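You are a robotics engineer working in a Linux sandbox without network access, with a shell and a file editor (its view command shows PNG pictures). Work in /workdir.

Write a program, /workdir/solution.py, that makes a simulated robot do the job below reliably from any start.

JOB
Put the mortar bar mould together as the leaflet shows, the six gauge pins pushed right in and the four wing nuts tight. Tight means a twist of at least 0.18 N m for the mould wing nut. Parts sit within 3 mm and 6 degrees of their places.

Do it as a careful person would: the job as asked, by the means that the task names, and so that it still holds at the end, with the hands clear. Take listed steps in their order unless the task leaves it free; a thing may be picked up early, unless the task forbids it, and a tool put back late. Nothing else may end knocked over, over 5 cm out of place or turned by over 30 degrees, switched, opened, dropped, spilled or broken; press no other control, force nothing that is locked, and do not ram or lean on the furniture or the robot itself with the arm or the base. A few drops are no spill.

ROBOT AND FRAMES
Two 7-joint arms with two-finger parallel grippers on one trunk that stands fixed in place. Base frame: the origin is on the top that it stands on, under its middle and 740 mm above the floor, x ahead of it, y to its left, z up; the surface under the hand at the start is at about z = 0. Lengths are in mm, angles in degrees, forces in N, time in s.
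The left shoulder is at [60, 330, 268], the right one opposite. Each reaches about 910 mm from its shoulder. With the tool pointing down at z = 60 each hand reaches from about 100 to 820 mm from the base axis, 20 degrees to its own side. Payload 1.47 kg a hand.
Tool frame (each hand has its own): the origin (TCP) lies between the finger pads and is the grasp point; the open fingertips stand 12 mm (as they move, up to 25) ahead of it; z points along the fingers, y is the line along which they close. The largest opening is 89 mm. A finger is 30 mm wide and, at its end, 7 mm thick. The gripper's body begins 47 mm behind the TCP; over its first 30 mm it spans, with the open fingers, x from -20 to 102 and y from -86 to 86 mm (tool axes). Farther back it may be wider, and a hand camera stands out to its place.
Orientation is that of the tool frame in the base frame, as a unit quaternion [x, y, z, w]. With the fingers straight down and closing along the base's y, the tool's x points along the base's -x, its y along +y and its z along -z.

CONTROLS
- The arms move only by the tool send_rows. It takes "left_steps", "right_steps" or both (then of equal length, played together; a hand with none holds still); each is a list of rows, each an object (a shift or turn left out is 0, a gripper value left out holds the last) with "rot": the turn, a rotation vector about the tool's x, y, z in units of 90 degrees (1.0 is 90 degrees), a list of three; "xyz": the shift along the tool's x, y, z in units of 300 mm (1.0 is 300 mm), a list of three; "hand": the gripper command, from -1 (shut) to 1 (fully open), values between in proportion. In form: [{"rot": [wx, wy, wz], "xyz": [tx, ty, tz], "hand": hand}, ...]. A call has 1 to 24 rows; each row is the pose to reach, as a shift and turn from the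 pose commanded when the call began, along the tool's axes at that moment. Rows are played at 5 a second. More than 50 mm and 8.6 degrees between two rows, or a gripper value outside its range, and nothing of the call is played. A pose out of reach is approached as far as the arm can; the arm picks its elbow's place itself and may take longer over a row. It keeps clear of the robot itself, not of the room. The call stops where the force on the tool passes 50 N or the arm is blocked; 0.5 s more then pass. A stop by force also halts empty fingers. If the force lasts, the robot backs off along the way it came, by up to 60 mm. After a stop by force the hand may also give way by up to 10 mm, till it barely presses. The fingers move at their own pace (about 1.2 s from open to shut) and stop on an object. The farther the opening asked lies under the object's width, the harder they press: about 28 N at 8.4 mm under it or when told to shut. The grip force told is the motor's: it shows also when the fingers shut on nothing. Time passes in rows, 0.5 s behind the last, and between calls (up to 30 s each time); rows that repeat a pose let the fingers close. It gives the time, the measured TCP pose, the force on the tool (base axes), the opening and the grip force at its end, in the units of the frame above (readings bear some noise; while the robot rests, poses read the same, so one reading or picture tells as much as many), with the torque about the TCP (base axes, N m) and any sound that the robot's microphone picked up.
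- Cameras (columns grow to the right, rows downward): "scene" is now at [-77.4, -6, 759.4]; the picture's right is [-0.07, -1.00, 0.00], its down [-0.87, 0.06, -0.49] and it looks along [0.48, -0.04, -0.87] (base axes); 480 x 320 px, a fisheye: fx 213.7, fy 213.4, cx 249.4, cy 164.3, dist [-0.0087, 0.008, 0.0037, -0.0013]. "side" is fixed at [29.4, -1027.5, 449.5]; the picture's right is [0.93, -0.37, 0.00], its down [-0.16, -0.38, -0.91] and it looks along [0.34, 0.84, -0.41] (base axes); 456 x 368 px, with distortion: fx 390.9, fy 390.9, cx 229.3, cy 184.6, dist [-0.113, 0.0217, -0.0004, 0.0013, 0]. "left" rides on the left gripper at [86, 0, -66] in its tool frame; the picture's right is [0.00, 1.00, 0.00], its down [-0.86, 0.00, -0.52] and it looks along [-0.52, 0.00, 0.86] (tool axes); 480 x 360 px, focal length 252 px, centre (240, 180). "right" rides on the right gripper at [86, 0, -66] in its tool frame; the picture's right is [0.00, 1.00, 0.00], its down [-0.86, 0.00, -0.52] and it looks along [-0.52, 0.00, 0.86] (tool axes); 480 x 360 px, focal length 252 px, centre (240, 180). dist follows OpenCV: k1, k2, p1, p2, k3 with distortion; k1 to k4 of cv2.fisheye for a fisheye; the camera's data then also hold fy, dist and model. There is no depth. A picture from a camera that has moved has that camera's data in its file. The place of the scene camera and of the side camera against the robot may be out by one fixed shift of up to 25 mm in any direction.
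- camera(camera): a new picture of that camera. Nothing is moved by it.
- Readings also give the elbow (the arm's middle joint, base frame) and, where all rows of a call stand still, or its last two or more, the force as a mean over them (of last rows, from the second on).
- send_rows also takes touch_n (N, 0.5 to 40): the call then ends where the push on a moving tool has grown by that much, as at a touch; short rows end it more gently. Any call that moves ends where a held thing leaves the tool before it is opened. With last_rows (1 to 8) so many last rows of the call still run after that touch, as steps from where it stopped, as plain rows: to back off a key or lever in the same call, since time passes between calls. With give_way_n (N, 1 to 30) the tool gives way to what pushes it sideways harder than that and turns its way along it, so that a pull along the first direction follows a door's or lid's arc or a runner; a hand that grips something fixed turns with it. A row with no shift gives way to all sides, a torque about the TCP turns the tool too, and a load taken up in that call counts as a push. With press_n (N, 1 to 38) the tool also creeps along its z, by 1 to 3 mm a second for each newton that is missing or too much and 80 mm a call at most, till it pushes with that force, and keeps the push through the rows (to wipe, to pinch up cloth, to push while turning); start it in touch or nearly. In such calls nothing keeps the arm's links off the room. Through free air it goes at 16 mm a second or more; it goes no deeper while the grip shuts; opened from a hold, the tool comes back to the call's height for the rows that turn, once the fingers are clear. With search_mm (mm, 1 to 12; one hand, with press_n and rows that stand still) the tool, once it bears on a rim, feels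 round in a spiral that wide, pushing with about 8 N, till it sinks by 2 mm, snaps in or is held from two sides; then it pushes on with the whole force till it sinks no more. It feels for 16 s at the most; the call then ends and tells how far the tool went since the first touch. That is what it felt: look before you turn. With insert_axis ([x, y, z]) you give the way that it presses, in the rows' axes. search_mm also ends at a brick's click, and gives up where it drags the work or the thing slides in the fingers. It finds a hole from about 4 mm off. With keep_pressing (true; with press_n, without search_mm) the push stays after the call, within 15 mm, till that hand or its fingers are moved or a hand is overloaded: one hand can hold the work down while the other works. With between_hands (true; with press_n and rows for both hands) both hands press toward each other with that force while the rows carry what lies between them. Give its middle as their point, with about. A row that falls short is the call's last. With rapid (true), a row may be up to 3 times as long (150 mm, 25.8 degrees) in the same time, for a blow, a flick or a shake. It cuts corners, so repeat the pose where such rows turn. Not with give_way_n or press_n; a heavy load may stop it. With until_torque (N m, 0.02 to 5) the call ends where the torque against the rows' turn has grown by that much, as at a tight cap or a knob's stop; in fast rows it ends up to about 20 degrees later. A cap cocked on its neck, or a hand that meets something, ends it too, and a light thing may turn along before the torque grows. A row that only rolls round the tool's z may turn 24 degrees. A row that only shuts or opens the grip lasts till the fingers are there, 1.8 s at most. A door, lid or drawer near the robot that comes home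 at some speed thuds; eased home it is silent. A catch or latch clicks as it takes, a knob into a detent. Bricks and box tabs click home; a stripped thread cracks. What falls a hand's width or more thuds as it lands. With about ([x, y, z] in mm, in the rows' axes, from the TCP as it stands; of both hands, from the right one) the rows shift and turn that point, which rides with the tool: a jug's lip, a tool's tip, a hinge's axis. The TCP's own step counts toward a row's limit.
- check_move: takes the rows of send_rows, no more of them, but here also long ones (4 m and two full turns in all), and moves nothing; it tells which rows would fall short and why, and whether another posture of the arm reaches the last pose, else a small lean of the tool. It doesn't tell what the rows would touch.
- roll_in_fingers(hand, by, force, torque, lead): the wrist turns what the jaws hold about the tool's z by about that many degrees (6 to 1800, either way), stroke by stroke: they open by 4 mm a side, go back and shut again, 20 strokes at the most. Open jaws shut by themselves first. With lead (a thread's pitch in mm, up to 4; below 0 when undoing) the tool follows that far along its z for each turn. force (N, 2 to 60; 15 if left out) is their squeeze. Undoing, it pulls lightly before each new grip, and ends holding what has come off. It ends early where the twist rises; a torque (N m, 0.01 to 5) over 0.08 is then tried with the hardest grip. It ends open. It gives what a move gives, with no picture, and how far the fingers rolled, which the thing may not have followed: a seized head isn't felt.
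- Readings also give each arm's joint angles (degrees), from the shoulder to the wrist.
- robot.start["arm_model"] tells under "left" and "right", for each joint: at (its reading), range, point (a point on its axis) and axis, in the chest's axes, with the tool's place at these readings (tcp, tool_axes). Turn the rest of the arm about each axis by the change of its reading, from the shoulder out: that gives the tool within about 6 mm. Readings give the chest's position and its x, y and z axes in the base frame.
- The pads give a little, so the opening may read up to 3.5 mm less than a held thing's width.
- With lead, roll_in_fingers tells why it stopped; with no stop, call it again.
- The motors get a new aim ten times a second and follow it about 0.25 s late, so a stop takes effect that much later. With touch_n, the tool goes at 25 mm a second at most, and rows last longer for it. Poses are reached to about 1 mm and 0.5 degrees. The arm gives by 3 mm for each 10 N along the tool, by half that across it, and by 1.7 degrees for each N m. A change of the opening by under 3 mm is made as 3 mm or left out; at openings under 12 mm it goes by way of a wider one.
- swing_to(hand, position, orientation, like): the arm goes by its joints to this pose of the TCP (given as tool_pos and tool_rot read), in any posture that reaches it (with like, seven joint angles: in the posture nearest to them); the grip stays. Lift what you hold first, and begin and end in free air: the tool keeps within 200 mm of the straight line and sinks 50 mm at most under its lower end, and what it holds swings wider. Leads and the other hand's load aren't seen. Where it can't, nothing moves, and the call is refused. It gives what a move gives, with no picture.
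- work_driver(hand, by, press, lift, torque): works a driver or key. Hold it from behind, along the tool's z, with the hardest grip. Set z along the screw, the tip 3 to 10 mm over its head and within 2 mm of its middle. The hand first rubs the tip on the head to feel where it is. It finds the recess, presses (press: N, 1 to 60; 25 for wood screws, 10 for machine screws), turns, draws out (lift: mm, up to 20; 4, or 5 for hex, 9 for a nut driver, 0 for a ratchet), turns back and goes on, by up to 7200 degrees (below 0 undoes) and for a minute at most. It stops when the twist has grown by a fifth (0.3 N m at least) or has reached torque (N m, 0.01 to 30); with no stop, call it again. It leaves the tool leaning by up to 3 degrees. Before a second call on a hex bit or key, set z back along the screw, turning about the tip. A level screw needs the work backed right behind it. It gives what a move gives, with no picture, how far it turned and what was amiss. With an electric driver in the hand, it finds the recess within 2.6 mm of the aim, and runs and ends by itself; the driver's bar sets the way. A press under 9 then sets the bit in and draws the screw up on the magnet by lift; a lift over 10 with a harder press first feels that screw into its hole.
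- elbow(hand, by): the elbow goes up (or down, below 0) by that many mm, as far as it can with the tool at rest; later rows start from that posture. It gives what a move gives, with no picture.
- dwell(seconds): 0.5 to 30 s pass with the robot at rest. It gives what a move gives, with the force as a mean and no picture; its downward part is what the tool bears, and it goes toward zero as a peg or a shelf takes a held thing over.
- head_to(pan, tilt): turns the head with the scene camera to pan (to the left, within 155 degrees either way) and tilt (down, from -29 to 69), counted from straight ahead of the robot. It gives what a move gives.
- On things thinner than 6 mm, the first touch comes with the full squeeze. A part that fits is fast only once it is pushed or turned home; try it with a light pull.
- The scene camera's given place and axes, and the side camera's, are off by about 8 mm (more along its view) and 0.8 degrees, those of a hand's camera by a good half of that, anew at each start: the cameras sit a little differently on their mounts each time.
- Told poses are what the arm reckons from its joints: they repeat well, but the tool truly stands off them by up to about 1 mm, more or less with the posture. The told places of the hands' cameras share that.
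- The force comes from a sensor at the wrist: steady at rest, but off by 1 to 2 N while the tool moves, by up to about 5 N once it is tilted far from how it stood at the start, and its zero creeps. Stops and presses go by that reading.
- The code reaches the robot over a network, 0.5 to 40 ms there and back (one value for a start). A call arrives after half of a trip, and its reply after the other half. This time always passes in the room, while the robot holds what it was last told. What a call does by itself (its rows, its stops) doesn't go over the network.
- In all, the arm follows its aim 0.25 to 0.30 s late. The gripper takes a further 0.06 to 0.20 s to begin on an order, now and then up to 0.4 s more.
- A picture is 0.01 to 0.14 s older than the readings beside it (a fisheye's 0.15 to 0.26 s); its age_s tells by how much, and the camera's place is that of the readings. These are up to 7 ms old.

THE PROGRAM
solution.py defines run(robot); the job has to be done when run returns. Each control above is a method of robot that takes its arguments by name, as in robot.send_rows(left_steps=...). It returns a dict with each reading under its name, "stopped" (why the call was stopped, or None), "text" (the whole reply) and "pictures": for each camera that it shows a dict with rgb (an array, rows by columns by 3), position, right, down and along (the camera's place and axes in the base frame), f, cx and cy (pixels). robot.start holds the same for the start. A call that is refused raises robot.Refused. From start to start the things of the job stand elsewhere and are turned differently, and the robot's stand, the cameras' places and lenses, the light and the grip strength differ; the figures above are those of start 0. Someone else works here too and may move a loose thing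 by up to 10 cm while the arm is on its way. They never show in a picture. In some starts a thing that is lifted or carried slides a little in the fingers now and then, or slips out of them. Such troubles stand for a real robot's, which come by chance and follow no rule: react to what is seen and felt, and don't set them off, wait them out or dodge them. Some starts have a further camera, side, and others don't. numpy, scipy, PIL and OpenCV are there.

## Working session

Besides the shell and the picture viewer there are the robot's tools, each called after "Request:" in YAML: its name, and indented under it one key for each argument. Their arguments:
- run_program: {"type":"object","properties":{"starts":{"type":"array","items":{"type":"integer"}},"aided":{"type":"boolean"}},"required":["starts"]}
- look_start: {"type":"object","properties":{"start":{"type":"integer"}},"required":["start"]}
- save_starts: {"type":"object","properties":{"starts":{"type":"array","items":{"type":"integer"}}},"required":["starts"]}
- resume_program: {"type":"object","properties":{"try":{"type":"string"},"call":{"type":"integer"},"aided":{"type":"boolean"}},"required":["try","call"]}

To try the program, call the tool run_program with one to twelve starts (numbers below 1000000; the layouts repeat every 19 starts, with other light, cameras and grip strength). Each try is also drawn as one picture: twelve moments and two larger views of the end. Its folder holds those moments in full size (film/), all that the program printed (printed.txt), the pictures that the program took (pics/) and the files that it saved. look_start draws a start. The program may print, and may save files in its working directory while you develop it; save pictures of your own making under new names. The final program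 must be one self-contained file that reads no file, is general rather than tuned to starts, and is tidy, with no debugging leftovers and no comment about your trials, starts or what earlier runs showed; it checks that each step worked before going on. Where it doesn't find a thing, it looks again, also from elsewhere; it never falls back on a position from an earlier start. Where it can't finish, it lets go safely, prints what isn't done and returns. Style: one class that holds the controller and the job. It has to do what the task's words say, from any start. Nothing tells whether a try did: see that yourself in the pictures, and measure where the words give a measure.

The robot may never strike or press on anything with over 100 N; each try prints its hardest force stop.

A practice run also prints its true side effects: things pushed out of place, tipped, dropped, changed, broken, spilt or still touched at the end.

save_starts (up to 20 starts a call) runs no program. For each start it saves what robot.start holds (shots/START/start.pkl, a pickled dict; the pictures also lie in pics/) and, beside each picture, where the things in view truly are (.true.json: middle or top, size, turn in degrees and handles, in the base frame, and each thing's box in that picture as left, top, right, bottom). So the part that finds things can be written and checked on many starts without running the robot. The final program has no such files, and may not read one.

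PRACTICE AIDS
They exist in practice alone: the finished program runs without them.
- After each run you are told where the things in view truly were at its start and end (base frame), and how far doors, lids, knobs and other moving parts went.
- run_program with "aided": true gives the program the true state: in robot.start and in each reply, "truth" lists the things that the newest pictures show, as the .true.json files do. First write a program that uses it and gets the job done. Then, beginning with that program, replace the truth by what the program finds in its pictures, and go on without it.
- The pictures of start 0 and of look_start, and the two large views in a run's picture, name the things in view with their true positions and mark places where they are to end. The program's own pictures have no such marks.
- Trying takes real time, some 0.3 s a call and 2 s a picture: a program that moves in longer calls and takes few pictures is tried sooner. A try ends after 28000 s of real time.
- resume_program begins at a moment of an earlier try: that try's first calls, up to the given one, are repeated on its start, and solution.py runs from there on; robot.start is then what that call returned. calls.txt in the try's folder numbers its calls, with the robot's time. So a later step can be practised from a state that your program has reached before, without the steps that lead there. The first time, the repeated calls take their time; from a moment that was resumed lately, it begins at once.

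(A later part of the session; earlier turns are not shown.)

```bash
cd /workdir/dev; cat f_find.py g_holds.py
```

```text
# ---------------------------------------------------------------- finding things in pictures

def make_view(picture, correction=np.eye(4), offset=np.eye(4)):
    axes = np.column_stack([picture['right'], picture['down'], picture['along']])
    told = offset @ frame(picture['position'], Rotation.from_matrix(axes).as_matrix())
    image = cv2.GaussianBlur(picture['rgb'].astype(np.float32), (0, 0), 0.6)
    logs = np.log(image + 8)
    return Bag(image=image, told=told, camera=told @ correction, tool=told @ inv(CAMERA_MOUNT),
               f=np.array([picture['f'], picture.get('fy', picture['f'])]), dist=picture.get('dist'),
               centre=np.array([picture['cx'], picture['cy']]) - 0.5, free=np.ones(image.shape[:2], np.float32),
               warm=logs[..., 0] - logs[..., 2], green=logs[..., 1] - logs[..., 0], light=logs.mean(axis=2))


def cover(view, corners, mask=None, value=0.0):
    """Paint over the outline of a convex body, given by its corners."""
    local = carry(inv(view.camera), corners)
    front, behind = local[local[:, 2] >= 10], local[local[:, 2] < 10]
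    cuts = [a + (b - a) * (a[2] - 10) / (a[2] - b[2]) for a in front for b in behind]
    if len(front):
        pixels = project(view, np.vstack([front] + cuts), np.eye(4))
        hull = cv2.convexHull(np.clip(pixels * 8, -3e5, 3e5).astype(np.int32))
        cv2.fillConvexPoly(view.free if mask is None else mask, hull, value, shift=3)


def cover_spheres(view, spheres):
    cube = box_corners((-1, 1, -1, 1, -1, 1))
    ball = np.vstack([cube * 0.62, np.eye(3) * 1.07, np.eye(3) * -1.07])
    for sphere in spheres:
        if carry(inv(view.camera), sphere[:3])[2] > 0.3 * sphere[3]:
            cover(view, sphere[:3] + ball * sphere[3])


def plane_grid(x_range, y_range, step, z=0.0):
    x, y = np.meshgrid(np.arange(*x_range, step), np.arange(*y_range, step), indexing='ij')
    return np.dstack([x, y, np.full(x.shape, z)]).astype(float)


def read(view, channel, points):
    """A channel's values at places in the room, and whether the picture shows these places."""
    pixels = project(view, points)
    shown = sample(view.free, pixels, cv2.BORDER_CONSTANT) > 0.99
    return sample(channel, pixels), shown & (carry(inv(view.camera), points)[..., 2] > 10)


def edge_evidence(view, pixels, along, blur=1.0):
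    """0 to 1: whether the picture has an edge of that direction at these pixels."""
    cache = vars(view).setdefault('tensors', {})
    if blur not in cache:
        gx, gy = (cv2.Scharr(view.image, cv2.CV_32F, i, 1 - i) / 32 for i in (1, 0))
        tensor = np.dstack([(gx * gx).mean(axis=2), (gx * gy).mean(axis=2), (gy * gy).mean(axis=2)])
        cache[blur] = cv2.GaussianBlur(tensor, (0, 0), blur)
    j = sample(cache[blur], pixels)
    u, v = along[..., 0], along[..., 1]
    across = np.sqrt(np.maximum(j[..., 0] * v * v - 2 * j[..., 1] * u * v + j[..., 2] * u * u, 0))
    lengthwise = np.sqrt(np.maximum(j[..., 0] * u * u + 2 * j[..., 1] * u * v + j[..., 2] * v * v, 0))
    strength = np.maximum(across - 1.3 * lengthwise - 0.5, 0)
    return strength / (strength + 3)


def edge_scores(view, points, tangents, locals_, blur):
    """The edge evidence of the same samples under many frames, as seen from the camera."""
    turned = np.swapaxes(locals_[:, :3, :3], 1, 2)
    placed = points @ turned + locals_[:, None, :3, 3]
    pixels = project(view, placed, np.eye(4))
    along = unit(project(view, placed + tangents @ turned, np.eye(4)) - pixels)
    return edge_evidence(view, pixels, along, blur), pixels


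def spot_base(view, around=None):
    """The green base, roughly: a frame that may be out by a quarter turn."""
    step = 4.0
    grid = plane_grid((-100, 900), (-700, 700), step, BASE_TOP)
    (green, shown), (light, _) = (read(view, channel, grid) for channel in (view.green, view.light))
    shown &= light > np.log(20)
    near = shown & (np.linalg.norm(grid - ((330, 0, 0) if around is None else around), axis=2) < 400)
    if near.sum() < 500:
        return None
    is_green = shown & (green > np.percentile(green[near], 25) + 0.2)
    is_green = ndimage.binary_opening(ndimage.binary_closing(is_green, iterations=4), iterations=6)
    labels, count = ndimage.label(is_green)
    patches = [grid[labels == i + 1] for i in range(count)]
    patches = [p for p in patches if 0.3 < len(p) * step ** 2 / (204 * 216) < 1.4]
    if not patches:
        return None
    origin = np.zeros(3) if around is None else around
    patch = max(patches, key=lambda p: min(len(p) * step ** 2, 43000) - 20 * np.linalg.norm(p.mean(axis=0) - origin))
    (x, y), _, yaw = cv2.minAreaRect(patch[:, :2].astype(np.float32))
    return flat(x, y, yaw)


def leaflet_match(views, poses):
    """How well the leaflet's light sheet and dark figures show at each of the poses (-1 to 1)."""
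    up, side = np.meshgrid(np.arange(8, 300, 14.0), np.arange(-203, 210, 14.0), indexing='ij')
    dark = (np.abs(side + 128) < 50) & (np.abs(up - 62) < 52)
    for y, x, wide, high in ((24, 62, 75, 46), (150, 185, 50, 28), (48, 188, 30, 18), (-55, 190, 38, 24)):
        dark |= np.abs(side - y) / wide + np.abs(up - x) / high < 1
    places = carry_all(poses @ LEAFLET_FACE, np.column_stack([up.ravel(), side.ravel(), np.zeros(up.size)]))
    total = 0
    for view in views:
        blur = 6 * view.f[0] / np.linalg.norm(places.mean(axis=(0, 1)) - view.camera[:3, 3])
        value, shown = read(view, cv2.GaussianBlur(np.exp(view.light), (0, 0), blur), places)
        count = np.maximum(shown.sum(axis=1, keepdims=True), 1)
        a, b = ((c - (c * shown).sum(axis=1, keepdims=True) / count) * shown for c in (value, -1.0 * dark.ravel()))
        total += (a * b).sum(1) / np.sqrt(((a * a).sum(1) + 1) * ((b * b).sum(1) + 15))
    return total / len(views)


def settle_leaflet(views, pose):
    for size in (16, 12, 8, 4, 2):
        poses = np.array([pose @ flat(size * i, size * j, size * k / 4)
                          for i, j, k in itertools.product((-1, 0, 1), repeat=3)])
        match = leaflet_match(views, poses)
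        pose = poses[match.argmax()]
    return Bag(pose=pose, match=float(match.max()))


def spot_leaflet(views, base):
    """The leaflet's foot, with x pointing away from its reader; it stands somewhere behind the base."""
    leads = []
    for yaw in np.arange(-120, 121, 7.5):
        poses = np.array([flat(*base[:2, 3], yaw) @ shift(x, y)
                          for x in range(130, 440, 24) for y in range(-240, 241, 24)])
        match = leaflet_match(views[-1:], poses)
        leads.append((match.max(), poses[match.argmax()]))
    leads.sort(key=lambda lead: -lead[0])
    return max((settle_leaflet(views, pose) for _, pose in leads[:5]), key=lambda found: found.match)


def guess_camera(views):
    """The hand camera's shift on its mount, roughly, from the fingers' outline at several openings."""
    offsets = np.array(list(itertools.product(np.arange(-18, 19, 1.5), np.arange(-18, 19, 1.5), range(-15, 16, 3))))
    locals_ = np.repeat(inv(CAMERA_MOUNT)[None], len(offsets), axis=0)
    locals_[:, :3, 3] -= offsets
    total = 0
    for view in views:
        body = finger_shape(view.width)
        evidence, pixels = edge_scores(view, body.points[::3], body.tangents[::3], locals_, 1.8)
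        pads = [(x, s * (view.width / 2 + 3), fingertip(view.width) - z) for s in (1, -1)
                for x, z in ((15, 5), (15, 15), (0, 4), (-11, 5), (-11, 20))]
        light = sample(view.light, project(view, carry_all(locals_, pads), np.eye(4)))
        total += evidence.mean(axis=1) - 0.3 * light.mean(axis=1)
    return shift(*offsets[total.argmax()])


def fit_level(view, body, pose, pivot, blockers, spread, reaches, lean=np.eye(4)):
    """Fit a thing that rests on something level: shift, turn, a little height, and maybe a roll about its own z."""
    blockers = [planes @ view.camera for planes in blockers]

    def place(x):
        return shift(*pivot) @ flat(*x[:4]) @ shift(*-pivot) @ pose

    result = fit(lambda x: [(view, body, inv(view.camera) @ place(x) @ lean @ turn(z=sum(x[4:])), blockers, False)],
                 spread, reaches)
    result.pose, result.lean = place(result.x), lean @ turn(z=sum(result.x[4:]))
    return result


def fit_flat(view, kind, pose, blockers, spread, reaches, leans=(*NUT_ROLLS, NUT_NOD)):
    """The pose found is a level one; a lying nut may lean from it till one wing or both touch the bench."""
    leans, spread = (leans, spread + (3,)) if is_lying(kind, pose) else ([np.eye(4)], spread)
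    fits = [fit_level(view, SHAPES[kind], pose, middle(kind, pose), blockers, spread, reaches, lean) for lean in leans]
    result = max(fits, key=lambda found: found.score)
    result.kind = kind
    return result


def bar_merit(view, kind, pose, blockers, least_ends=2):
    """0 to 1: how well a bar's ends, its other edges and its colour show where they should."""
    local = inv(view.camera) @ pose
    edges = seen_edges(view, SHAPES[kind], local, [planes @ view.camera for planes in blockers])
    found, contrast = find_edges(view, edges, 2)
    good = (np.abs(found) < 0.9) * np.clip((contrast - 1.5) / 4, 0, 1)
    length = HALF[kind][0]
    x, z = edges.points[:, 0], edges.points[:, 2]
    ends = [good[at_end].mean() for at_end in (x > length - 0.5, x < 0.5 - length) if at_end.sum() >= 3]
    line = carry(pose, [(v, -1.5 * (kind == 'plate'), BAR_HEIGHT) for v in np.linspace(-0.8, 0.8, 17) * length])
    warm, shown = read(view, view.warm, line)
    if shown.mean() < 0.5 or len(ends) < least_ends or (z > 39).sum() < 40:
        return 0.0
    grey = np.mean(np.clip((view.bench_warm - warm[shown]) / 0.15, 0, 1))
    return float(grey * (good.mean() + min(ends, default=good.mean())) / 2)


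def groove_side(view, pose):
    """Above 0 if a plate's grooves are on its +y side, below 0 if on the other."""
    contrast = []
    for side in (1, -1):
        grooves = [(x + d, side * 4.7, BAR_HEIGHT) for x in GROOVES for d in (-2.5, 2.5)]
        lands = [(x + 4.2 * d, side * 4.7, BAR_HEIGHT) for x in GROOVES for d in (-2.5, 2.5)]
        (a, shown), (b, also) = (read(view, view.image, carry(pose, p)) for p in (grooves, lands))
        both = shown & also
        contrast.append(np.linalg.norm((a - b)[both].mean(axis=0)) if both.any() else 0.0)
    return (contrast[0] - contrast[1]) / (sum(contrast) + 6)


def find_bars(view, blockers, around=None):
    """Upright walls and end plates: every long straight edge is tried as a bar's top edge."""
    grey = np.clip(np.exp(view.light) - 8 + 60 * (view.warm - view.bench_warm), 0, 255)
    detector = cv2.createLineSegmentDetector(cv2.LSD_REFINE_STD, 0.8, 0.6, 1.2)
    channels = (grey, view.image[..., 2], np.clip(150 + 300 * (view.warm - view.bench_warm), 0, 255))
    segments = [detector.detect(c.astype(np.uint8))[0] for c in channels]
    segments = np.vstack([np.zeros((0, 1, 4))] + [s for s in segments if s is not None]).reshape(-1, 2, 2)
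    segments = segments[sample(view.open, segments.mean(axis=1)) > 0.5]
    guesses = []
    for a, b in on_plane(view, segments, BAR_HEIGHT):
        span = np.linalg.norm(b - a)
        if not 30 < span < 230 or (around is not None and np.linalg.norm((a + b)[:2] / 2 - around[:2]) > 230):
            continue
        line = flat(*(a + b)[:2] / 2, np.degrees(np.arctan2(b[1] - a[1], b[0] - a[0])))
        for (kind, (length, half)), side in itertools.product(HALF.items(), (1, -1)):
            slack = max(length - span / 2, 0) + 6
            poses = np.array([line @ shift(x, side * half) for x in np.arange(-slack, slack, 3.0)])
            guesses.append((kind,) + rate_bars(view, kind, poses))
    tried, bars = [], []
    for kind, merit, pose in sorted(guesses, key=lambda g: -g[1])[:60]:
        if merit < 0.2 or any(k == kind and gap(p, pose) < 5 for k, p in tried) or len(tried) > 20:
            continue
        tried.append((kind, pose))
        bar = fit_flat(view, kind, pose, blockers, spread=(4, 4, 3, 0.3), reaches=(3, 2, 1.5))
        if kind == 'plate':
            pose = bar.pose @ turn(z=180 * (groove_side(view, bar.pose) < 0))
            bar = fit_flat(view, kind, pose, blockers, spread=(2, 2, 1, 0.3), reaches=(2, 1.5))
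        bar.merit, bar.whole, bar.floor = bar_merit(view, kind, bar.pose, blockers), 1.0, 0.0
        bars.append(bar)
    kept = []
    for bar in sorted(bars, key=lambda b: -b.merit):
        overlaps = any(np.all(np.abs(carry(inv(k.pose), bar.pose[:3, 3])[:2]) < (120, 30)) for k in kept)
        if bar.merit > 0.4 and not overlaps:
            kept.append(bar)
    return kept


def rate_bars(view, kind, poses):
    """The best of some guesses at a bar, by the edges and the greyness of its top and by its foot."""
    length, half = HALF[kind]
    xs = np.linspace(-0.95, 0.95, 12) * length
    near = np.sign(carry(inv(poses[0]), view.camera[:3, 3])[1]) * half
    sides = [(x, y, z) for y, z in ((half, BAR_HEIGHT), (-half, BAR_HEIGHT), (near, 0)) for x in xs]
    ends = [(s * length, y * half, BAR_HEIGHT) for s in (1, -1) for y in (-0.4, 0, 0.4)]
    tangents = np.array([(1, 0, 0)] * len(sides) + [(0, 1, 0)] * len(ends), float)
    evidence, _ = edge_scores(view, np.array(sides + ends), tangents, inv(view.camera) @ poses, 1.0)
    top = np.array([(x, -0.2 * half, BAR_HEIGHT) for x in xs]) @ np.swapaxes(poses[:, :3, :3], 1, 2)
    pixels = project(view, top + poses[:, None, :3, 3])
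    grey = np.clip((view.bench_warm - sample(view.warm, pixels)) / 0.15, 0, 1)
    grey *= sample(view.open, pixels, cv2.BORDER_CONSTANT)
    merit = grey.mean(axis=1) * (0.65 * evidence[:, :len(sides)].mean(1) + 0.35 * evidence[:, len(sides):].mean(1))
    return float(merit.max()), poses[merit.argmax()]


def silhouette(view, pieces, pose, corner, size, zoom):
    canvas = np.zeros((size[1] * zoom, size[0] * zoom), np.uint8)
    for piece in pieces:
        pixels = (project(view, carry(pose, piece)) - corner + 0.5) * zoom - 0.5
        cv2.fillConvexPoly(canvas, cv2.convexHull((pixels * 16).astype(np.int32)), 255, shift=4)
    return cv2.resize(canvas, tuple(size), interpolation=cv2.INTER_AREA) / 255.0


def brass_map(view):
    """0 to 1: much warmer than the bench, or glaring pale yellow next to such a spot."""
    brass = np.clip((view.warm - view.bench_warm - 0.14) / 0.24, 0, 1)
    around = cv2.medianBlur(np.clip(view.light * 45, 0, 255).astype(np.uint8), 41) / 45
    around = np.maximum(around, view.bench_light - 0.1)
    glare = np.clip((view.light - around - 0.07) / 0.08, 0, 1) * np.clip((view.warm / view.bench_warm - 0.5) * 3, 0, 1)
    return np.maximum(brass, glare * ndimage.binary_dilation(brass > 0.5, iterations=7))


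def shows_brass(view, kind, pose):
    """Whether a pin or nut on the mould has the colour of brass for a good part, where it doesn't glare."""
    drawn = silhouette(view, SHAPES[kind].brass, pose, (0, 0), view.free.shape[::-1], 1) * view.free > 0.5
    drawn &= view.light < np.log(210)
    return drawn.sum() > 10 and np.mean(view.warm[drawn] > 0.5) > 0.2


def brass_match(view, kind, pose, brass, corner):
    """How well a pin or nut at pose explains a patch of the brass map, and the shift (px) that would help."""
    size, body = brass.shape[::-1], SHAPES[kind]
    window = np.s_[corner[1]:corner[1] + size[1], corner[0]:corner[0] + size[0]]
    drawn = silhouette(view, body.brass, pose, corner, size, 3) * view.floor[window]
    merit = np.minimum(drawn, brass).sum() / max(np.maximum(drawn, brass).sum(), 1)
    if kind == 'pin':
        shaft = carry(pose, [(x, y, 0.5) for x in (8, 12, 16, 20) for y in (-1, 1)])
        warm, shown = read(view, view.warm, shaft)
        shown &= ~hidden(shaft, view.camera[:3, 3], placed_solids(body, pose)[:1])
        grey = np.clip((view.bench_warm - warm[shown]) / 0.15, 0, 1)
        merit += 0.3 * (grey.sum() + 0.5) / (len(grey) + 1) - 0.17
    if drawn.sum() < 3:
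        return 0.0, np.zeros(2)
    return merit, (np.array(ndimage.center_of_mass(brass)) - ndimage.center_of_mass(drawn))[::-1]


BRASS_RESTS = [('pin', shift(x=8) @ PIN_LYING, 360, np.eye(4)), ('nut', np.eye(4), 180, np.eye(4))]
BRASS_RESTS += [('nut', NUT_LYING, 360, lean) for lean in (np.eye(4), turn(z=-13), turn(z=13), NUT_NOD)]


def match_brass(view, patch, corner, pixel, floor, rests, blockers):
    """The pin or nut, in one of the ways it may rest on a floor, that best explains a patch of the brass map."""
    spot, options = on_plane(view, pixel, floor + 8), []
    for kind, rest, yaws, lean in rests:
        rated, body = [], load_spheres(kind, lean)
        for yaw in range(0, yaws, 15):
            pose = flat(spot[0], spot[1], yaw, floor) @ rest
            aside = brass_match(view, kind, pose @ lean, patch, corner)[1]
            pose = shift(*(on_plane(view, pixel + aside, floor + 8) - spot)) @ pose
            merit = brass_match(view, kind, pose @ lean, patch, corner)[0]
            merit -= 0.3 * (clearance(carry(pose, body[:, :3]), body[:, 3], blockers) < -5)
            rated.append(Bag(kind=kind, pose=pose, lean=lean, merit=merit))
        options += sorted(rated, key=lambda option: -option.merit)[:2]
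    lead, things = max(option.merit for option in options), []
    for option in [option for option in options if option.merit > lead - 0.12]:
        thing = fit_flat(view, option.kind, option.pose, blockers, (2, 2, 10, 0.3), (2.5, 2, 1.5), [option.lean])
        thing.merit = brass_match(view, thing.kind, thing.pose @ thing.lean, patch, corner)[0]
        thing.merit += 0.2 * (thing.score - 0.7)
        things.append(thing)
    return max(things, key=lambda thing: thing.merit)


def find_brass(view, base, blockers, around=None, fallen=None):
    """Pins and nuts on the bench; one of a kind that has fallen may also lie on the base, or half hidden."""
    brass = brass_map(view) * view.floor
    labels, _ = ndimage.label(ndimage.binary_dilation(brass > 0.5, iterations=2))
    things = []
    for i, box in enumerate(ndimage.find_objects(labels)):
        pixel = np.array(ndimage.center_of_mass(brass[box] * (labels[box] == i + 1)))[::-1]
        pixel += (box[1].start, box[0].start)
        floor = BASE_TOP * np.all(np.abs(carry(inv(base), on_plane(view, pixel, BASE_TOP + 8))[:2]) < (100, 106))
        spot = on_plane(view, pixel, floor + 8)
        scale = view.f[0] / carry(inv(view.camera), spot)[2]
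        area = (brass[box] * (labels[box] == i + 1)).sum() / scale ** 2
        if not 70 < area < 900 or scale < 0.4 or (around is not None and np.linalg.norm((spot - around)[:2]) > 150):
            continue
        if floor and (fallen is None or unit(view.camera[:3, 3] - spot)[2] < 0.89):
            continue
        low = np.maximum(pixel - 34 * scale, 0).astype(int)
        window = np.s_[low[1]:int(pixel[1] + 34 * scale), low[0]:int(pixel[0] + 34 * scale)]
        own = labels[window] == i + 1
        patch = np.maximum(brass[window] * own, ndimage.binary_fill_holes(own & (brass[window] > 0.5)) * 0.9)
        rests = BRASS_RESTS + [('nut', NUT_UPTURNED, 180, np.eye(4))] * (fallen == 'nut')
        thing = match_brass(view, patch, low, pixel, floor, [way for way in rests if way[0] == fallen or not floor],
                            blockers)
        whole = np.all(view.floor[window][ndimage.binary_dilation(own)] > 0.5) and \
            min(box[0].start, box[1].start, brass.shape[0] - box[0].stop, brass.shape[1] - box[1].stop) > 0
        thing.whole, thing.floor = 1.0 if whole else 0.7 * (thing.kind == fallen), floor
        if thing.merit > 0.4 and (thing.score > 0.5 or whole and not floor):
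            things.append(thing)
    return things


# ---------------------------------------------------------------- ways to take hold of the parts

def hold(rest, point, yaw, pitch, pad, width, opening, cost, final=True):
    """A grip (the part's frame in the tool's frame) that puts a spot of the pads on a point of the resting part."""
    tool = shift(*point) @ turn(z=yaw) @ DOWN @ turn(y=pitch) @ shift(-pad[0], 0, -pad[1])
    return Bag(grip=inv(tool) @ rest, pad=pad, pitch=pitch, width=width, opening=opening, cost=cost, final=final)


def low_pad(pitch, depth, width):
    """The spot (x, z) well inside a pitched pad that lies depth above the pad's lowest corner."""
    sin, cos = abs(np.sin(np.radians(pitch))), np.cos(np.radians(pitch))
    inward = min(depth / (1.6 * sin + 0.25 * cos), 15.0) if pitch else 15.0
    return np.sign(pitch) * (inward - 15), fingertip(width) - (depth - inward * sin) / cos


def bar_holds(width):
    """Over the middle, where a bar hangs level; with the camera dipped it sees the bar's near end best."""
    ways = [(-12, 0), (0, 0.7), (15, 1.2), (30, 1.4), (45, 2.2)]
    return [hold(np.eye(4), (0, 0, 26), yaw, pitch, (0, 13), width, opening, cost + extra)
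            for yaw in (0, 180) for pitch, cost in ways for opening, extra in ((36, 0), (24, 1))]


def drag_holds(kind):
    """Near either end of a bar: good for sliding it along the bench only."""
    length, half = HALF[kind]
    return [hold(np.eye(4), (share * length, 0, 30), yaw, pitch, (0, 13), 2 * half, 28, abs(pitch) / 30)
            for share in (-0.92, -0.76, -0.6, 0.6, 0.76, 0.92) for yaw in (0, 180) for pitch in (0, 7, -7, 14, -14, 25)]


def pin_holds():
    """By the head; a hold that is to push the pin home leaves the shoulder free."""
    ways = [(-17.5, 180, 0, 0), (-17.5, 0, 0, 0.7), (-14.5, 180, 15, 1.5), (-14.5, 0, -15, 2)]
    holds = [hold(PIN_LYING, (x, 0, 7), yaw, pitch, low_pad(pitch, 5.2, 16), 16, opening, cost + extra)
             for x, yaw, pitch, cost in ways for opening, extra in ((32, 0), (24, 1))]
    return holds + [hold(PIN_LYING, (-8, 0, 7), yaw, pitch, low_pad(pitch, 6, 16), 16, 32, 1 + abs(pitch) / 30, False)
                    for yaw in (0, 180) for pitch in (0, 20, -20, 40)]


def lying_nut_holds():
    """By the wing tips, so that pitching the tool stands the nut up; the others only serve to move it."""
    ways = [(-90, 0, 0), (-90, -12, 0.3), (-90, -24, 1), (-90, -35, 2), (90, 25, 3), (90, 35, 3), (90, 45, 4)]
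    moves = [(90, 0, 1), (90, 12, 1.5), (90, -20, 2), (-90, 12, 1.5), (-90, 25, 2.2), (-90, 40, 3)]
    holds = [hold(NUT_LYING, (0, -4.5, 3), yaw, pitch, low_pad(pitch, 3.3, 36), 36, 50, cost, group is ways)
             for group in (ways, moves) for yaw, pitch, cost in group]
    return holds + [hold(NUT_LYING, (0, 0, 3), yaw, pitch, low_pad(pitch, 3.3, 21), 21, 34, 2 + pitch / 10, False)
                    for yaw in (0, 180) for pitch in (0, 8)]


def nut_holds():
    """By the hub, or else by the wing tips."""
    holds = [hold(np.eye(4), (0, 0, 6), yaw, pitch, low_pad(pitch, 4.5 if pitch else 2.8, 12), 12, 30, abs(pitch) / 20)
             for yaw in (0, 180) for pitch in (0, 20, -20, 40)]
    return holds + [hold(np.eye(4), (0, 0, 14.5), yaw, pitch, low_pad(pitch, 10, 36), 36, 50, 1.5 + pitch / 20)
                    for yaw in (90, -90) for pitch in (0, 20)]


def pinches(part, along):
    """Holds from all sides, at steps from a direction, that only serve to get a small part out of a tight spot."""
    holds, points = [], carry(part.pose, SHAPES[part.kind].points)
    for yaw in along + np.arange(0, 360, 15):
        turned = carry(turn(z=-yaw), points)
        low, high = turned.min(axis=0), turned.max(axis=0)
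        heavy = carry(turn(z=-yaw) @ part.pose, (-8, 0, 0) if part.kind == 'pin' else (0, 0, 9))
        point = carry(turn(z=yaw), (heavy[0], (low[1] + high[1]) / 2, part.floor + 6))
        opening, askew = 6 * np.ceil((high[1] - low[1] + 9) / 6), abs(wrap(yaw - heading(part.pose), 90))
        for pitch, aside in [(0, x) for x in range(-12, 13, 2)] + [(-20, 0), (20, 0), (40, 0)]:
            pad = np.add(low_pad(pitch, 5, 16), (aside, 0))
            cost = askew / 15 + abs(aside) / 6 + abs(pitch) / 30
            holds.append(hold(part.pose, point, yaw, pitch, pad, None, opening, cost, False))
    return holds


def presses(part, along):
    """Holds that only set the tips of the shut fingers on top of a small part."""
    top = carry(part.pose, CROWNS[stance(part)])
    return [hold(part.pose, top, yaw, 0, (x, fingertip(0)), None, 0, abs(x) / 6, False)
            for yaw in along + np.arange(0, 360, 30) for x in range(-12, 13, 3)]


CROWNS = {'pin': (-8, 0, 7), 'nut': (0, 0, 21), 'lying nut': (0, 6, 6), 'upturned nut': (0, 0, 0)}
HOLDS = {'plate': bar_holds(12), 'wall': bar_holds(10), 'pin': pin_holds(), 'nut': nut_holds(),
         'lying nut': lying_nut_holds()}
RESTS = {'plate': np.eye(4), 'wall': np.eye(4), 'pin': PIN_LYING, 'nut': np.eye(4), 'lying nut': NUT_LYING,
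         'upturned nut': NUT_UPTURNED}
SPINS = {'plate': (0,), 'wall': (0, 180), 'pin': (0,), 'nut': range(0, 360, 15)}
HOVER = shift(z=100)
PLAY = {'plate': (2, 0.3, 1, 0.1, 1, 0.2), 'wall': (2, 0.3, 1, 0.1, 1, 0.2),
        'pin': (1.5, 0.2, 0.02, 5, 0.7, 0.7), 'nut': (1.5, 0.2, 0.02, 0.7, 1.5, 2)}
THREAD_START = 6.0
PIN_OUT = shift(x=-27)
NUT_CLEAR = 48.0
TIGHT = 0.33
TURNING = shift(z=5.5 + fingertip(12)) @ DOWN
PULLING = shift(z=3.5 + fingertip(6)) @ DOWN


def trailing(stud, way, drag_radius=110.0):
    """How the base slides and turns when it is pulled by a stud, all in its own frame."""
    lever = np.array([-stud[1], stud[0]]) / drag_radius
    slide = np.linalg.solve(np.eye(2) + np.outer(lever, lever), way)
    return flat(*slide, np.degrees(lever @ slide / drag_radius))


def stance(part):
    if part.kind == 'nut' and part.pose[2, 2] < 0.5:
        return 'lying nut' if is_lying(part.kind, part.pose) else 'upturned nut'
    return part.kind


def approach(kind, seat, grip):
    """The tool's poses on the way that brings a held part from above to its seat."""
    if kind == 'pin':
        return [seat @ step @ inv(grip) for step in (shift(20, 0, 72), shift(z=32) @ PIN_OUT, PIN_OUT, np.eye(4))]
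    if kind == 'nut':
        return descent(shift(z=THREAD_START) @ seat @ inv(grip))
    # From a little aside and toward the camera, the bar doesn't hide what it has to go onto.
    aside = shift(30 * np.sign(grip[0, 0]), 24, 76)
    return [seat @ step @ inv(grip) for step in (aside, shift(z=60), np.eye(4))]


def descent(tool):
    return [HOVER @ tool, shift(z=45) @ tool, tool]
```

```bash
cd /workdir/dev; cat h_main.py
```

```text
# ---------------------------------------------------------------- the controller and the job

HANDS = ('left', 'right')
WIDE = 88.0
TRAVEL_FLOOR = 72.0
REST = np.array([90.0, 2, -84, 37, 0, 132, 0])


class Assembler:
    """Runs the robot and does the job; a step that goes wrong raises RuntimeError, and is tried anew after a look."""

    def __init__(self, robot):
        self.robot, self.now, self.hand = robot, robot.start, HANDS[0]
        chest = frame(self.now['chest position'], np.array(self.now['chest axes']).T)
        self.arms = {hand: arm_from(robot.start['arm_model'][hand], chest) for hand in HANDS}
        self.offsets = {hand: np.eye(4) for hand in HANDS}
        self.skew = dict(self.offsets)
        self.aims = {hand: self.tool(hand) for hand in HANDS}
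        self.mounts = {hand: np.eye(4) for hand in HANDS}
        self.loads = {hand: None for hand in HANDS}
        self.tints = {hand: (0.3, 5.0) for hand in HANDS}
        self.failed = {hand: [] for hand in HANDS}
        self.base = self.home = self.leaflet = None
        self.base_lost, self.roomy, self.pulls, self.margin = False, set(), 0, 0.0
        self.loose, self.leads, self.vain, self.spilt = [], [], [], False
        self.fitted = {kind: set() for kind in COUNT}
        self.plates, self.tight, self.inspected = list(PLACES['plate']), set(), set()
        self.dice = np.random.default_rng(0)

    # ------------------------------------------------------------ readings and plain moves

    @property
    def aim(self):
        """The pose that the working hand was last told to take."""
        return self.aims[self.hand]

    @property
    def load(self):
        return self.loads[self.hand]

    def reading(self, name, hand=None):
        return np.array(self.now[f'{hand or self.hand}_{name}'], float)

    def tool(self, hand=None):
        """The measured pose, in the frame in which that hand's camera last told its place."""
        axes = Rotation.from_quat(self.reading('tool_rot', hand)).as_matrix()
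        return self.skew[hand or self.hand] @ frame(self.reading('tool_pos', hand), axes)

    def play(self, poses, width=None, **options):
        """Send rows to the working hand; tells why they were stopped, if they were."""
        steps = [inv(self.aim) @ pose for pose in poses]
        rows = [{'xyz': (step[:3, 3] / 300).tolist(), 'rot': (rotvec(step) / 90).tolist()} for step in steps]
        if width is not None:
            rows[0]['hand'] = float(np.clip(width / 44.5 - 1, -1, 1))
        self.now = self.robot.send_rows(**{f'{self.hand}_steps': rows}, **options)
        stopped = self.now['stopped'] or ('out of reach' if 'out of reach' in self.now['text'] else None)
        self.aims[self.hand] = self.tool() if stopped else poses[-1]
        if stopped == 'out of reach':
            self.failed[self.hand].append(self.reading('joint angles'))
        self.check_load()
        return stopped

    def is_holding(self):
        return self.reading('width') > 2 and self.reading('grip_force') > 4

    def check_load(self):
        if self.load and (not self.is_holding() or 'left the tool' in (self.now['stopped'] or '')):
            kind, self.loads[self.hand] = self.load.kind, None
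            self.lose(self.tool())
            raise RuntimeError(f'the {kind} slipped out of the fingers')

    def lose(self, pose):
        """Note that a part has fallen from there."""
        self.leads.append(pose[:3, 3] * (1, 1, 0))
        self.spilt = True

    def glide(self, goal, step=35.0, rest=0, **options):
        """Move in a straight line, by step mm a row, and stand for rest rows."""
        count = int(max(gap(self.aim, goal) / step, swing_angle(self.aim, goal) / 8)) + 1
        poses = [blend(self.aim, goal, (i + 1) / count) for i in range(count)] + [goal] * rest
        for i in range(0, len(poses), 24):
            stopped = self.play(poses[i:i + 24], **options)
            if stopped:
                return stopped
        return None

    def jaws(self, width):
        if width == 0 or abs(width - self.reading('width')) > 3:
            self.play([self.aim], width)
        return float(self.reading('width'))

    # ------------------------------------------------------------ obstacles

    def room(self):
        solids = grown(POLE, 4)
        if self.leaflet is not None:
            leaflet = prism_solid(LEAFLET_SIDE, -214, 214, turn(x=90))
            solids += [planes @ inv(self.leaflet) for planes in grown([leaflet], 4) + WALLS]
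        return grown(solids + PEDESTALS, self.margin)

    def mould(self, without=None):
        """Solids for the base and what is on it, but for one (kind, place)."""
        solids = [box_solid((-102, 102, -108, 108, 0, BASE_TOP), self.base)]
        for i, (x, y) in enumerate(STUDS):
            reach, top = (18, 74 if i in self.tight else 80) if i in self.fitted['nut'] else (3, STUD_TOP)
            if without != ('nut', i) and (without is None or without[0] != 'plate'):
                box = (x - reach, x + reach, y - reach, y + reach, MOULD_TOP * (reach > 3), top)
                solids.append(box_solid(box, self.base))
        for kind in ('plate', 'wall', 'pin'):
            solids += [box_solid(BOXES[kind], self.base @ PLACES[kind][i])
                       for i in self.fitted[kind] if without != (kind, i)]
        return solids

    def clutter(self, without=None):
        return [box_solid(BOXES[part.kind], part.pose) for part in self.loose if part is not without]

    @staticmethod
    def bulk(width, load=None):
        spheres = hand_spheres(width)
        return spheres if load is None else np.vstack([spheres, load_spheres(load.kind, load.grip)])

    def arm_spheres(self, hand, joints=None):
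        """The whole arm with its load, as it stands or at other joint angles."""
        arm, spheres = self.arms[hand], self.bulk(self.reading('width', hand), self.loads[hand])
        joints = (self.reading('joint angles', hand) if joints is None else joints)[None]
        middles = np.vstack([link_spheres(arm, joints)[0], carry(tool_frames(arm, joints)[0], spheres[:, :3])])
        return np.column_stack([middles, np.concatenate([arm.radii, spheres[:, 3]])])

    def arm_room(self, hand, joints, spheres, solids, other):
        """How far the arm's links keep from the solids, and all of it from itself and from the other arm."""
        arm = self.arms[hand]
        links, tool = link_spheres(arm, joints), carry_all(tool_frames(arm, joints), spheres[:, :3])
        upper, stout = arm.link <= 2, spheres[:, 3] >= 5
        everything = np.concatenate([links, tool[:, stout]], axis=1)
        radii = np.concatenate([arm.radii, spheres[stout, 3]])
        return np.min([clearance(links[:, 2:], arm.radii[2:], solids + [BENCH_TOP]) - 8,
                       sphere_gap(tool, spheres[:, 3], links[:, upper], arm.radii[upper]) - 12,
                       sphere_gap(everything, radii, other[:, :3], other[:, 3]) - 38], axis=0)

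    def setbacks(self, hand, joints):
        """How often a move to about these postures has failed."""
        near = (np.abs(joints - failed)[:, :6].max(axis=1) < 12 for failed in self.failed[hand])
        return sum(near, np.zeros(len(joints)))

    # ------------------------------------------------------------ planning

    def stations(self, hand, chains, spheres, solids):
        """For chains of tool poses, each passed in straight lines: a cost, and the joints at its first pose."""
        chains = np.asarray(chains)
        if len(chains) > 200:
            parts = [self.stations(hand, chains[i:i + 200], spheres, solids) for i in range(0, len(chains), 200)]
            return tuple(np.concatenate(results) for results in zip(*parts))
        costs, starts = np.full(len(chains), np.inf), np.zeros((len(chains), 7))
        arm, room = self.arms[hand], self.room()
        other = self.arm_spheres(HANDS[hand == 'left'], REST)
        middles = carry_all(chains, spheres[:, :3])
        space = clearance(middles, spheres[:, 3], solids + room + [BEHIND]).min(axis=1)
        good = (space > 0.5) & ((middles[..., 2] - spheres[:, 3]).min(axis=(1, 2)) > -1)
        good &= clearance(middles[:, 0], spheres[:, 3], room) > 5
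        good &= np.linalg.norm(carry_all(chains[:, -1], [(0, 0, -247)])[:, 0] - arm.points[0], axis=1) < 730
        good = np.flatnonzero(good)
        if len(good) == 0:
            return costs, starts
        joints, real = postures(arm, chains[good, -1])
        owner, joints = np.repeat(good, real.shape[1])[real.ravel()], joints[real]
        cost = np.maximum(10 - space[owner], 0) / 8
        for i in reversed(range(chains.shape[1])):
            joints, real = solve(arm, chains[owner, i], joints, 1 if i == chains.shape[1] - 1 else 5)
            cost = cost + np.where(real, strain(arm, joints), np.inf) / chains.shape[1]
            owner, joints, cost = (a[np.isfinite(cost)] for a in (owner, joints, cost))
            if len(owner) == 0:
                return costs, starts
            left = self.arm_room(hand, joints, spheres, solids + room, other)
            cost = cost + np.where(left > 5, np.maximum(45 - left, 0) / 30, np.inf) / chains.shape[1]
            cost = cost + 3 * self.setbacks(hand, joints)
        for k in np.argsort(-cost):
            costs[owner[k]], starts[owner[k]] = cost[k], joints[k]
        return costs, starts

    def route(self, goal):
        """Postures from here to the goal, such that the joints can go evenly from each to the next."""
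        arm, start = self.arms[self.hand], self.reading('joint angles')
        spheres = self.bulk(self.reading('width'), self.load)
        solids = self.room() + grown([BENCH_TOP], TRAVEL_FLOOR)
        other = self.arm_spheres(HANDS[self.hand == 'left'])

        def space(joints):
            tool = clearance(carry_all(tool_frames(arm, joints), spheres[:, :3]), spheres[:, 3], solids + [BEHIND])
            return np.minimum(tool, self.arm_room(self.hand, joints, spheres, solids, other))

        def clear(a, b):
            shares = np.linspace(0, 1, int(np.abs((b - a) * (1, 1, 1, 1, 0.6, 0.6, 0.3)).max() / 2.5) + 3)
            joints = a + np.outer(shares, b - a)
            left = space(joints)
            away = np.abs(joints[:, None, :6] - (start[:6], goal[:6])).max(axis=2)
            shunned = self.setbacks(self.hand, joints[away.min(axis=1) > 25]).any()
            return not shunned and bool(np.all(left > np.minimum((ends - 3 + away).min(axis=1), 20)))

        ends = space(np.array([start, goal]))
        if clear(start, goal):
            return [goal]
        trees = [[[start]], [[goal]]]
        for attempt in range(8):
            vias = start + self.dice.uniform(-0.1, 1.1, (400, 7)) * (goal - start)
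            vias[::4], vias[1::4] = start, goal
            vias[:, :6] += self.dice.normal(size=(400, 6)) * self.dice.uniform(3, 30 + 5 * attempt, (400, 1))
            vias = vias[np.isfinite(strain(arm, vias))]
            vias = sorted(vias[space(vias) > 25], key=lambda v: np.linalg.norm(v - start) + np.linalg.norm(v - goal))
            for via in vias[::1 + attempt % 3][:60]:
                ways = []
                for tree in trees:
                    near = sorted(tree[1:], key=lambda way: np.linalg.norm(way[-1] - via))
                    ways.append(next((way for way in tree[:1] + near[:2] if clear(way[-1], via)), None))
                    if ways[-1] is not None:
                        tree.append(ways[-1] + [via])
                if ways[0] is not None and ways[1] is not None:
                    return ways[0][1:] + [via] + ways[1][::-1]
        raise RuntimeError('no free way for the arm')

    def travel(self, joints, pose=None):
        """Swing the working arm to a posture, in stretches over which the tool keeps near a straight line."""
        arm = self.arms[self.hand]
        pending, detours = self.route(joints), 0
        while pending:
            start, goal = self.reading('joint angles'), pending[0]
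            path = tool_frames(arm, start + np.outer(np.linspace(0, 1, 15), goal - start))[:, :3, 3]
            bow = np.linalg.norm(path - np.linspace(path[0], path[-1], 15), axis=1).max()
            if bow > 110 or path[:, 2].min() < min(path[0, 2], path[-1, 2]) - 30:
                pending.insert(0, (start + goal) / 2)
                continue
            target = tool_frames(arm, goal[None])[0] if pose is None or len(pending) > 1 else pose
            told = inv(self.offsets[self.hand]) @ target
            try:
                self.now = self.robot.swing_to(hand=self.hand, position=told[:3, 3].tolist(), like=goal.tolist(),
                                               orientation=Rotation.from_matrix(told[:3, :3]).as_quat().tolist())
            except self.robot.Refused as refusal:
                if np.abs(goal - start).max() > 20:
                    pending.insert(0, (start + goal) / 2)
                    continue
                self.failed[self.hand] += [goal, joints]
                raise RuntimeError(f'swing refused: {refusal}') from None
            self.skew[self.hand] = self.offsets[self.hand]
            self.aims[self.hand] = self.tool() if self.now['stopped'] else target
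            self.check_load()
            if self.now['stopped']:
                self.failed[self.hand] += [self.reading('joint angles'), joints]
                raise RuntimeError(f'swing {self.now["stopped"]}')
            pending.pop(0)
            if pending and np.abs(self.reading('joint angles') - goal).max() > 8:
                pending, detours = self.route(joints), detours + 1
                if detours > 5:
                    raise RuntimeError('the arm does not take the postures asked for')

    def park(self):
        joints = self.reading('joint angles')
        if np.abs(joints - REST)[:6].max() > 12:
            self.travel(np.append(REST[:6], np.clip(joints[6], -90, 90)))

    def use(self, hand):
        if hand != self.hand:
            self.park()
            self.hand = hand

    def effort(self, hand, joints):
        """A cost for getting that hand to these postures."""
        return np.abs(joints - self.reading('joint angles', hand)).max(axis=-1) / 300 + 0.5 * (hand != self.hand)

    # ------------------------------------------------------------ looking

    def look(self):
        """A picture from the working hand, with the robot masked out."""
        picture = self.robot.camera(camera=self.hand)['pictures'][self.hand]
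        view = make_view(picture, self.mounts[self.hand], self.offsets[self.hand])
        view.width = float(self.reading('width'))
        drift = view.tool @ inv(self.tool())
        self.skew[self.hand], self.aims[self.hand] = drift @ self.skew[self.hand], view.tool
        self.mask(view)
        return view

    def mask(self, view):
        view.free[:] = 1
        for box in finger_boxes(view.width):
            cover(view, carry(view.tool, box_corners(np.add(box, (-1, 1) * 3))))
        cover_spheres(view, self.arm_spheres(HANDS[self.hand == 'left']) + (0, 0, 0, 10))
        cover_spheres(view, self.arm_spheres(self.hand)[:6] + (0, 0, 0, 10))
        for corners in STAND:
            cover(view, corners)
        if self.load:
            cover(view, carry(view.tool @ self.load.grip, box_corners(np.add(BOXES[self.load.kind], (-0.8, 0.8) * 3))))

    def mask_bench(self, view):
        """Mark where the picture shows the bench or the base (floor) and the bench alone (open); take its colour."""
        view.floor = np.zeros_like(view.free)
        cover(view, np.vstack([lift(BENCH, z, self.leaflet) for z in (0, 30)]), view.floor, 1.0)
        cover(view, np.vstack([lift(LEAFLET_SIDE, z, self.leaflet @ turn(x=90)) for z in (-216, 216)]), view.floor)
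        for kind, places in self.fitted.items():
            for i in places:
                box = (-21, 21, -21, 21, 0, 30) if kind == 'nut' else np.add(BOXES[kind], (-2, 2) * 3)
                cover(view, carry(self.base @ PLACES[kind][i], box_corners(box)), view.floor)
        view.floor *= view.free
        view.open = view.floor.copy()
        cover(view, carry(self.base, box_corners((-103, 103, -109, 109, 0, BASE_TOP))), view.open)
        if view.open.sum() > 2000:
            self.tints[self.hand] = [float(np.median(channel[view.open > 0.5])) for channel in (view.warm, view.light)]
        view.bench_warm, view.bench_light = self.tints[self.hand]

    def viewpoints(self, hand, targets, distances, pitches, yaws=range(0, 360, 30)):
        """Tool poses that have a target in the upper middle of the picture, with their costs and joints."""
        poses = np.array([shift(*target) @ turn(z=yaw) @ DOWN @ turn(y=pitch - 22) @ shift(z=-distance)
                          @ turn(y=22) @ shift(*-CAMERA_MOUNT[:3, 3]) for target, distance, pitch, yaw
                          in itertools.product(targets, distances, pitches, yaws)])
        spheres = self.bulk(WIDE, self.loads[hand])
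        costs, joints = self.stations(hand, poses[:, None], spheres, grown([BENCH_TOP], TRAVEL_FLOOR + 15))
        return poses, costs, joints

    def look_at(self, target, distances, pitches, liking=lambda pose: 0.0, hands=HANDS, width=WIDE):
        options = []
        for hand in [self.hand] if self.load else hands:
            poses, costs, joints = self.viewpoints(hand, [target], distances, pitches)
            costs = costs + 2 * self.effort(hand, joints) + [liking(pose) for pose in poses]
            k = costs.argmin()
            options.append(Bag(hand=hand, pose=poses[k], joints=joints[k], cost=costs[k]))
        best = min(options, key=lambda option: option.cost)
        if not np.isfinite(best.cost):
            raise RuntimeError('no place to look from')
        self.use(best.hand)
        if self.load is None:
            self.jaws(width)
        self.travel(best.joints, best.pose)
        self.play([self.aim])
        return self.look()

    def head_view(self, pan, tilt):
        self.now = self.robot.head_to(pan=float(pan), tilt=float(tilt))
        self.now = self.robot.dwell(seconds=0.5)
        view = make_view(self.robot.camera(camera='scene')['pictures']['scene'])
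        for hand in HANDS:
            cover_spheres(view, self.arm_spheres(hand) + (0, 0, 0, 10))
        return view

    def get_bearings(self):
        """With both arms raised, find the base and the leaflet with the head camera."""
        for hand in HANDS:
            self.hand = hand
            self.travel(np.where((1, 0, 1, 0, 0, 0, 1), self.reading('joint angles'), REST))
            self.park()
        for pan in (0, 45, -45, 90, -90):
            first = self.head_view(pan, 60)
            base = spot_base(first)
            if base is None:
                continue
            second = self.head_view(np.degrees(np.arctan2(base[1, 3], base[0, 3] + 77)), 52)
            leaflet = spot_leaflet([first, second], base)
            if leaflet.match > 0.35:
                self.base, self.leaflet = base, leaflet.pose
                return
        raise RuntimeError('the base and the leaflet are not to be seen')

    def calibrate(self):
        """From the fingers and three views of the bare base: how the camera sits, and how high the arm truly is."""
        views = []
        for width in (WIDE, 50, 16):
            turns = [heading(view.tool) for view in views]
            views.append(self.look_at(self.base[:3, 3], (290, 340), (12, 28), lambda pose: sum(
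                4 * max(0.0, 1 - abs(wrap(heading(pose) - other)) / 110) for other in turns), [self.hand], width))
        rough = guess_camera(views)
        fingers = [finger_shape(view.width) for view in views]

        def own(mount):
            return [(view, body, inv(CAMERA_MOUNT @ mount), [], True) for view, body in zip(views, fingers)]

        rough = rough @ nudge(fit(lambda x: own(rough @ nudge(x)), (3, 3, 3, 0.5, 0.5, 0.5), (4, 3, 2, 1.5)).x)
        for view in views:
            view.camera = view.told @ rough
            self.mask(view)
        fits = [found for found in map(self.find_base, views) if found]
        if not fits:
            raise RuntimeError('the hand camera does not find the base')
        base = max(fits, key=lambda found: found.evidence).pose

        def layout(x):
            mount = rough @ nudge(x[:6])
            return own(mount) + [(view, SHAPES['base'], inv(view.told @ mount) @ base @ flat(*x[6:]), [], False)
                                 for view in views]

        result = fit(layout, (2, 2, 2, 0.6, 0.6, 0.6, 4, 4, 2, 2), (7, 5, 3, 2, 1.5, 1.5))
        if result.score < 0.55:
            raise RuntimeError('the hand camera could not be calibrated')
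        base = base @ flat(*result.x[6:])
        self.mounts[self.hand], self.offsets[self.hand] = rough @ nudge(result.x[:6]), shift(z=-base[2, 3])
        self.base = self.home = self.offsets[self.hand] @ base

    def find_base(self, view):
        """Find the bare base anywhere in a picture that shows most of it."""
        rough = spot_base(view, self.base[:3, 3])
        if rough is None:
            return None
        fits = []
        for quarter in range(4):
            pose = rough @ turn(z=90 * quarter)
            if abs(wrap(heading(pose) - heading(self.base))) <= 90:
                fits.append(fit_level(view, SHAPES['base'], pose, pose[:3, 3], [], (10, 10, 5, 0.5),
                                      (9, 6, 4, 3, 2, 1.5)))
        best = max(fits, key=lambda found: found.score)
        return best if best.score > 0.5 else None

    def read_leaflet(self):
        """Pin the leaflet down with the hand camera: parts may lie close to its foot."""
        ahead = self.leaflet[:3, 0]
        view = self.look_at(carry(self.leaflet, (30, 0, 50)), (340, 400), (30, 45),
                            lambda pose: 3 * (1 - unit(pose[:2, 0]) @ ahead[:2]))
        rough = settle_leaflet([view], self.leaflet)
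        sheet = fit_level(view, LEAFLET_SHEET, rough.pose, rough.pose[:3, 3], [], (8, 8, 3, 0.5), (8, 5, 3, 2))
        if rough.match > 0.3:
            self.leaflet = sheet.pose if sheet.score > 0.4 else rough.pose

    def take_stock(self, view, around=None):
        """Bring the list of loose parts up to date with a picture."""
        self.mask_bench(view)
        blockers = self.mould()
        bars = find_bars(view, blockers, around)
        blockers = blockers + [box_solid(BOXES[bar.kind], bar.pose) for bar in bars]
        fallen = ('pin' if self.vacant('pin') else 'nut') if self.spilt else None
        brass = find_brass(view, self.base, blockers, around, fallen)
        for part in filter(self.on_bench, bars + brass):
            part.spot, part.misses = middle(part.kind, part.pose), 0
            part.trust = part.merit * part.whole * min(1.0, 300 / np.linalg.norm(part.spot - view.camera[:3, 3])) ** 0.5
            rivals = [old for old in self.loose if overlap(old, part)]
            if all(part.trust > 0.9 * old.trust for old in rivals) and part.trust > 0.35:
                self.loose = [old for old in self.loose if all(old is not rival for rival in rivals)] + [part]

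    def look_down(self, spot):
        """Take stock from steeply above a spot, from where the mould hides the least of it."""
        ring, solids = spot + lift(ngon(14, 12), 2), grown(self.mould()[1:], 2)
        view = self.look_at(spot, (230, 270), (0, 11, 22, 33, 44), lambda pose: self.dice.uniform(0, 0.5) + 8 * np.mean(
            hidden(ring, (pose @ CAMERA_MOUNT)[:3, 3], solids)))
        self.sight_mould(view, needed=False)
        self.take_stock(view, spot)

    def on_bench(self, part, margin=0.0):
        spot = carry(inv(self.leaflet), middle(part.kind, part.pose))[:2]
        return bool(np.all((spot > BENCH[0] + margin) & (spot < BENCH[2] - margin)))

    def missing(self, kind):
        """How many parts of a kind are unaccounted for."""
        return COUNT[kind] - len(self.fitted[kind]) - sum(part.kind == kind for part in self.loose)

    def search(self, enough, limit=14):
        """Look over the bench, each time where the least has been seen, till enough() parts are known."""
        cells = carry(self.leaflet, plane_grid((-590, 190), (-620, 630), 20.0).reshape(-1, 3))
        under = np.all(np.abs(carry(inv(self.base), cells)[:, :2]) < 110, axis=1)
        behind = np.all(np.abs(carry(inv(self.leaflet), cells)[:, :2] - (100, 0)) < (100, 210), axis=1)
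        interest = sum(np.exp(-0.5 * (np.linalg.norm((cells - spot)[:, :2], axis=1) / reach) ** 2) / reach ** 2
                       for spot, reach in [(self.base[:3, 3], 330)] + [(lead, 90) for lead in self.leads])
        interest *= ~under * ~behind
        if self.spilt and not enough():
            self.look_down(self.base[:3, 3] + (*self.dice.normal(0, 20, 2), BASE_TOP))
        self.leads = []
        targets = carry(self.leaflet, plane_grid((-520, 100), (-525, 530), 150.0).reshape(-1, 3))
        options = []
        for hand in HANDS:
            poses, costs, joints = self.viewpoints(hand, targets, (340,), (18, 36), range(0, 360, 60))
            for i in np.flatnonzero(costs < 3):
                options.append(Bag(hand=hand, pose=poses[i], cost=costs[i], joints=joints[i],
                                   sight=self.sight(poses[i] @ CAMERA_MOUNT, cells)))
        for _ in range(limit):
            if enough() or not options:
                return
            best = max(options, key=lambda o: interest @ o.sight / (4 + o.cost + 2 * self.effort(o.hand, o.joints)))
            options = [option for option in options if option is not best]
            try:
                self.use(best.hand)
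                self.jaws(WIDE)
                self.travel(best.joints, best.pose)
            except RuntimeError:
                continue
            view = self.look()
            self.take_stock(view)
            interest = interest * np.where(best.sight & (read(view, view.open, cells)[0] > 0.5), 0.2, 1.0)

    def sight(self, camera, points):
        """Which points a hand camera would show well."""
        x, y, z = carry(inv(camera), points).T
        good = (np.abs(x) < 0.8 * z) & (y > -0.55 * z) & (y < 0.25 * z)
        good &= np.linalg.norm(points[:, :2] - camera[:2, 3], axis=1) < 0.9 * camera[2, 3]
        good[good] = ~hidden(points[good], camera[:3, 3], self.room() + self.mould()[:1], margin=10)
        return good
```

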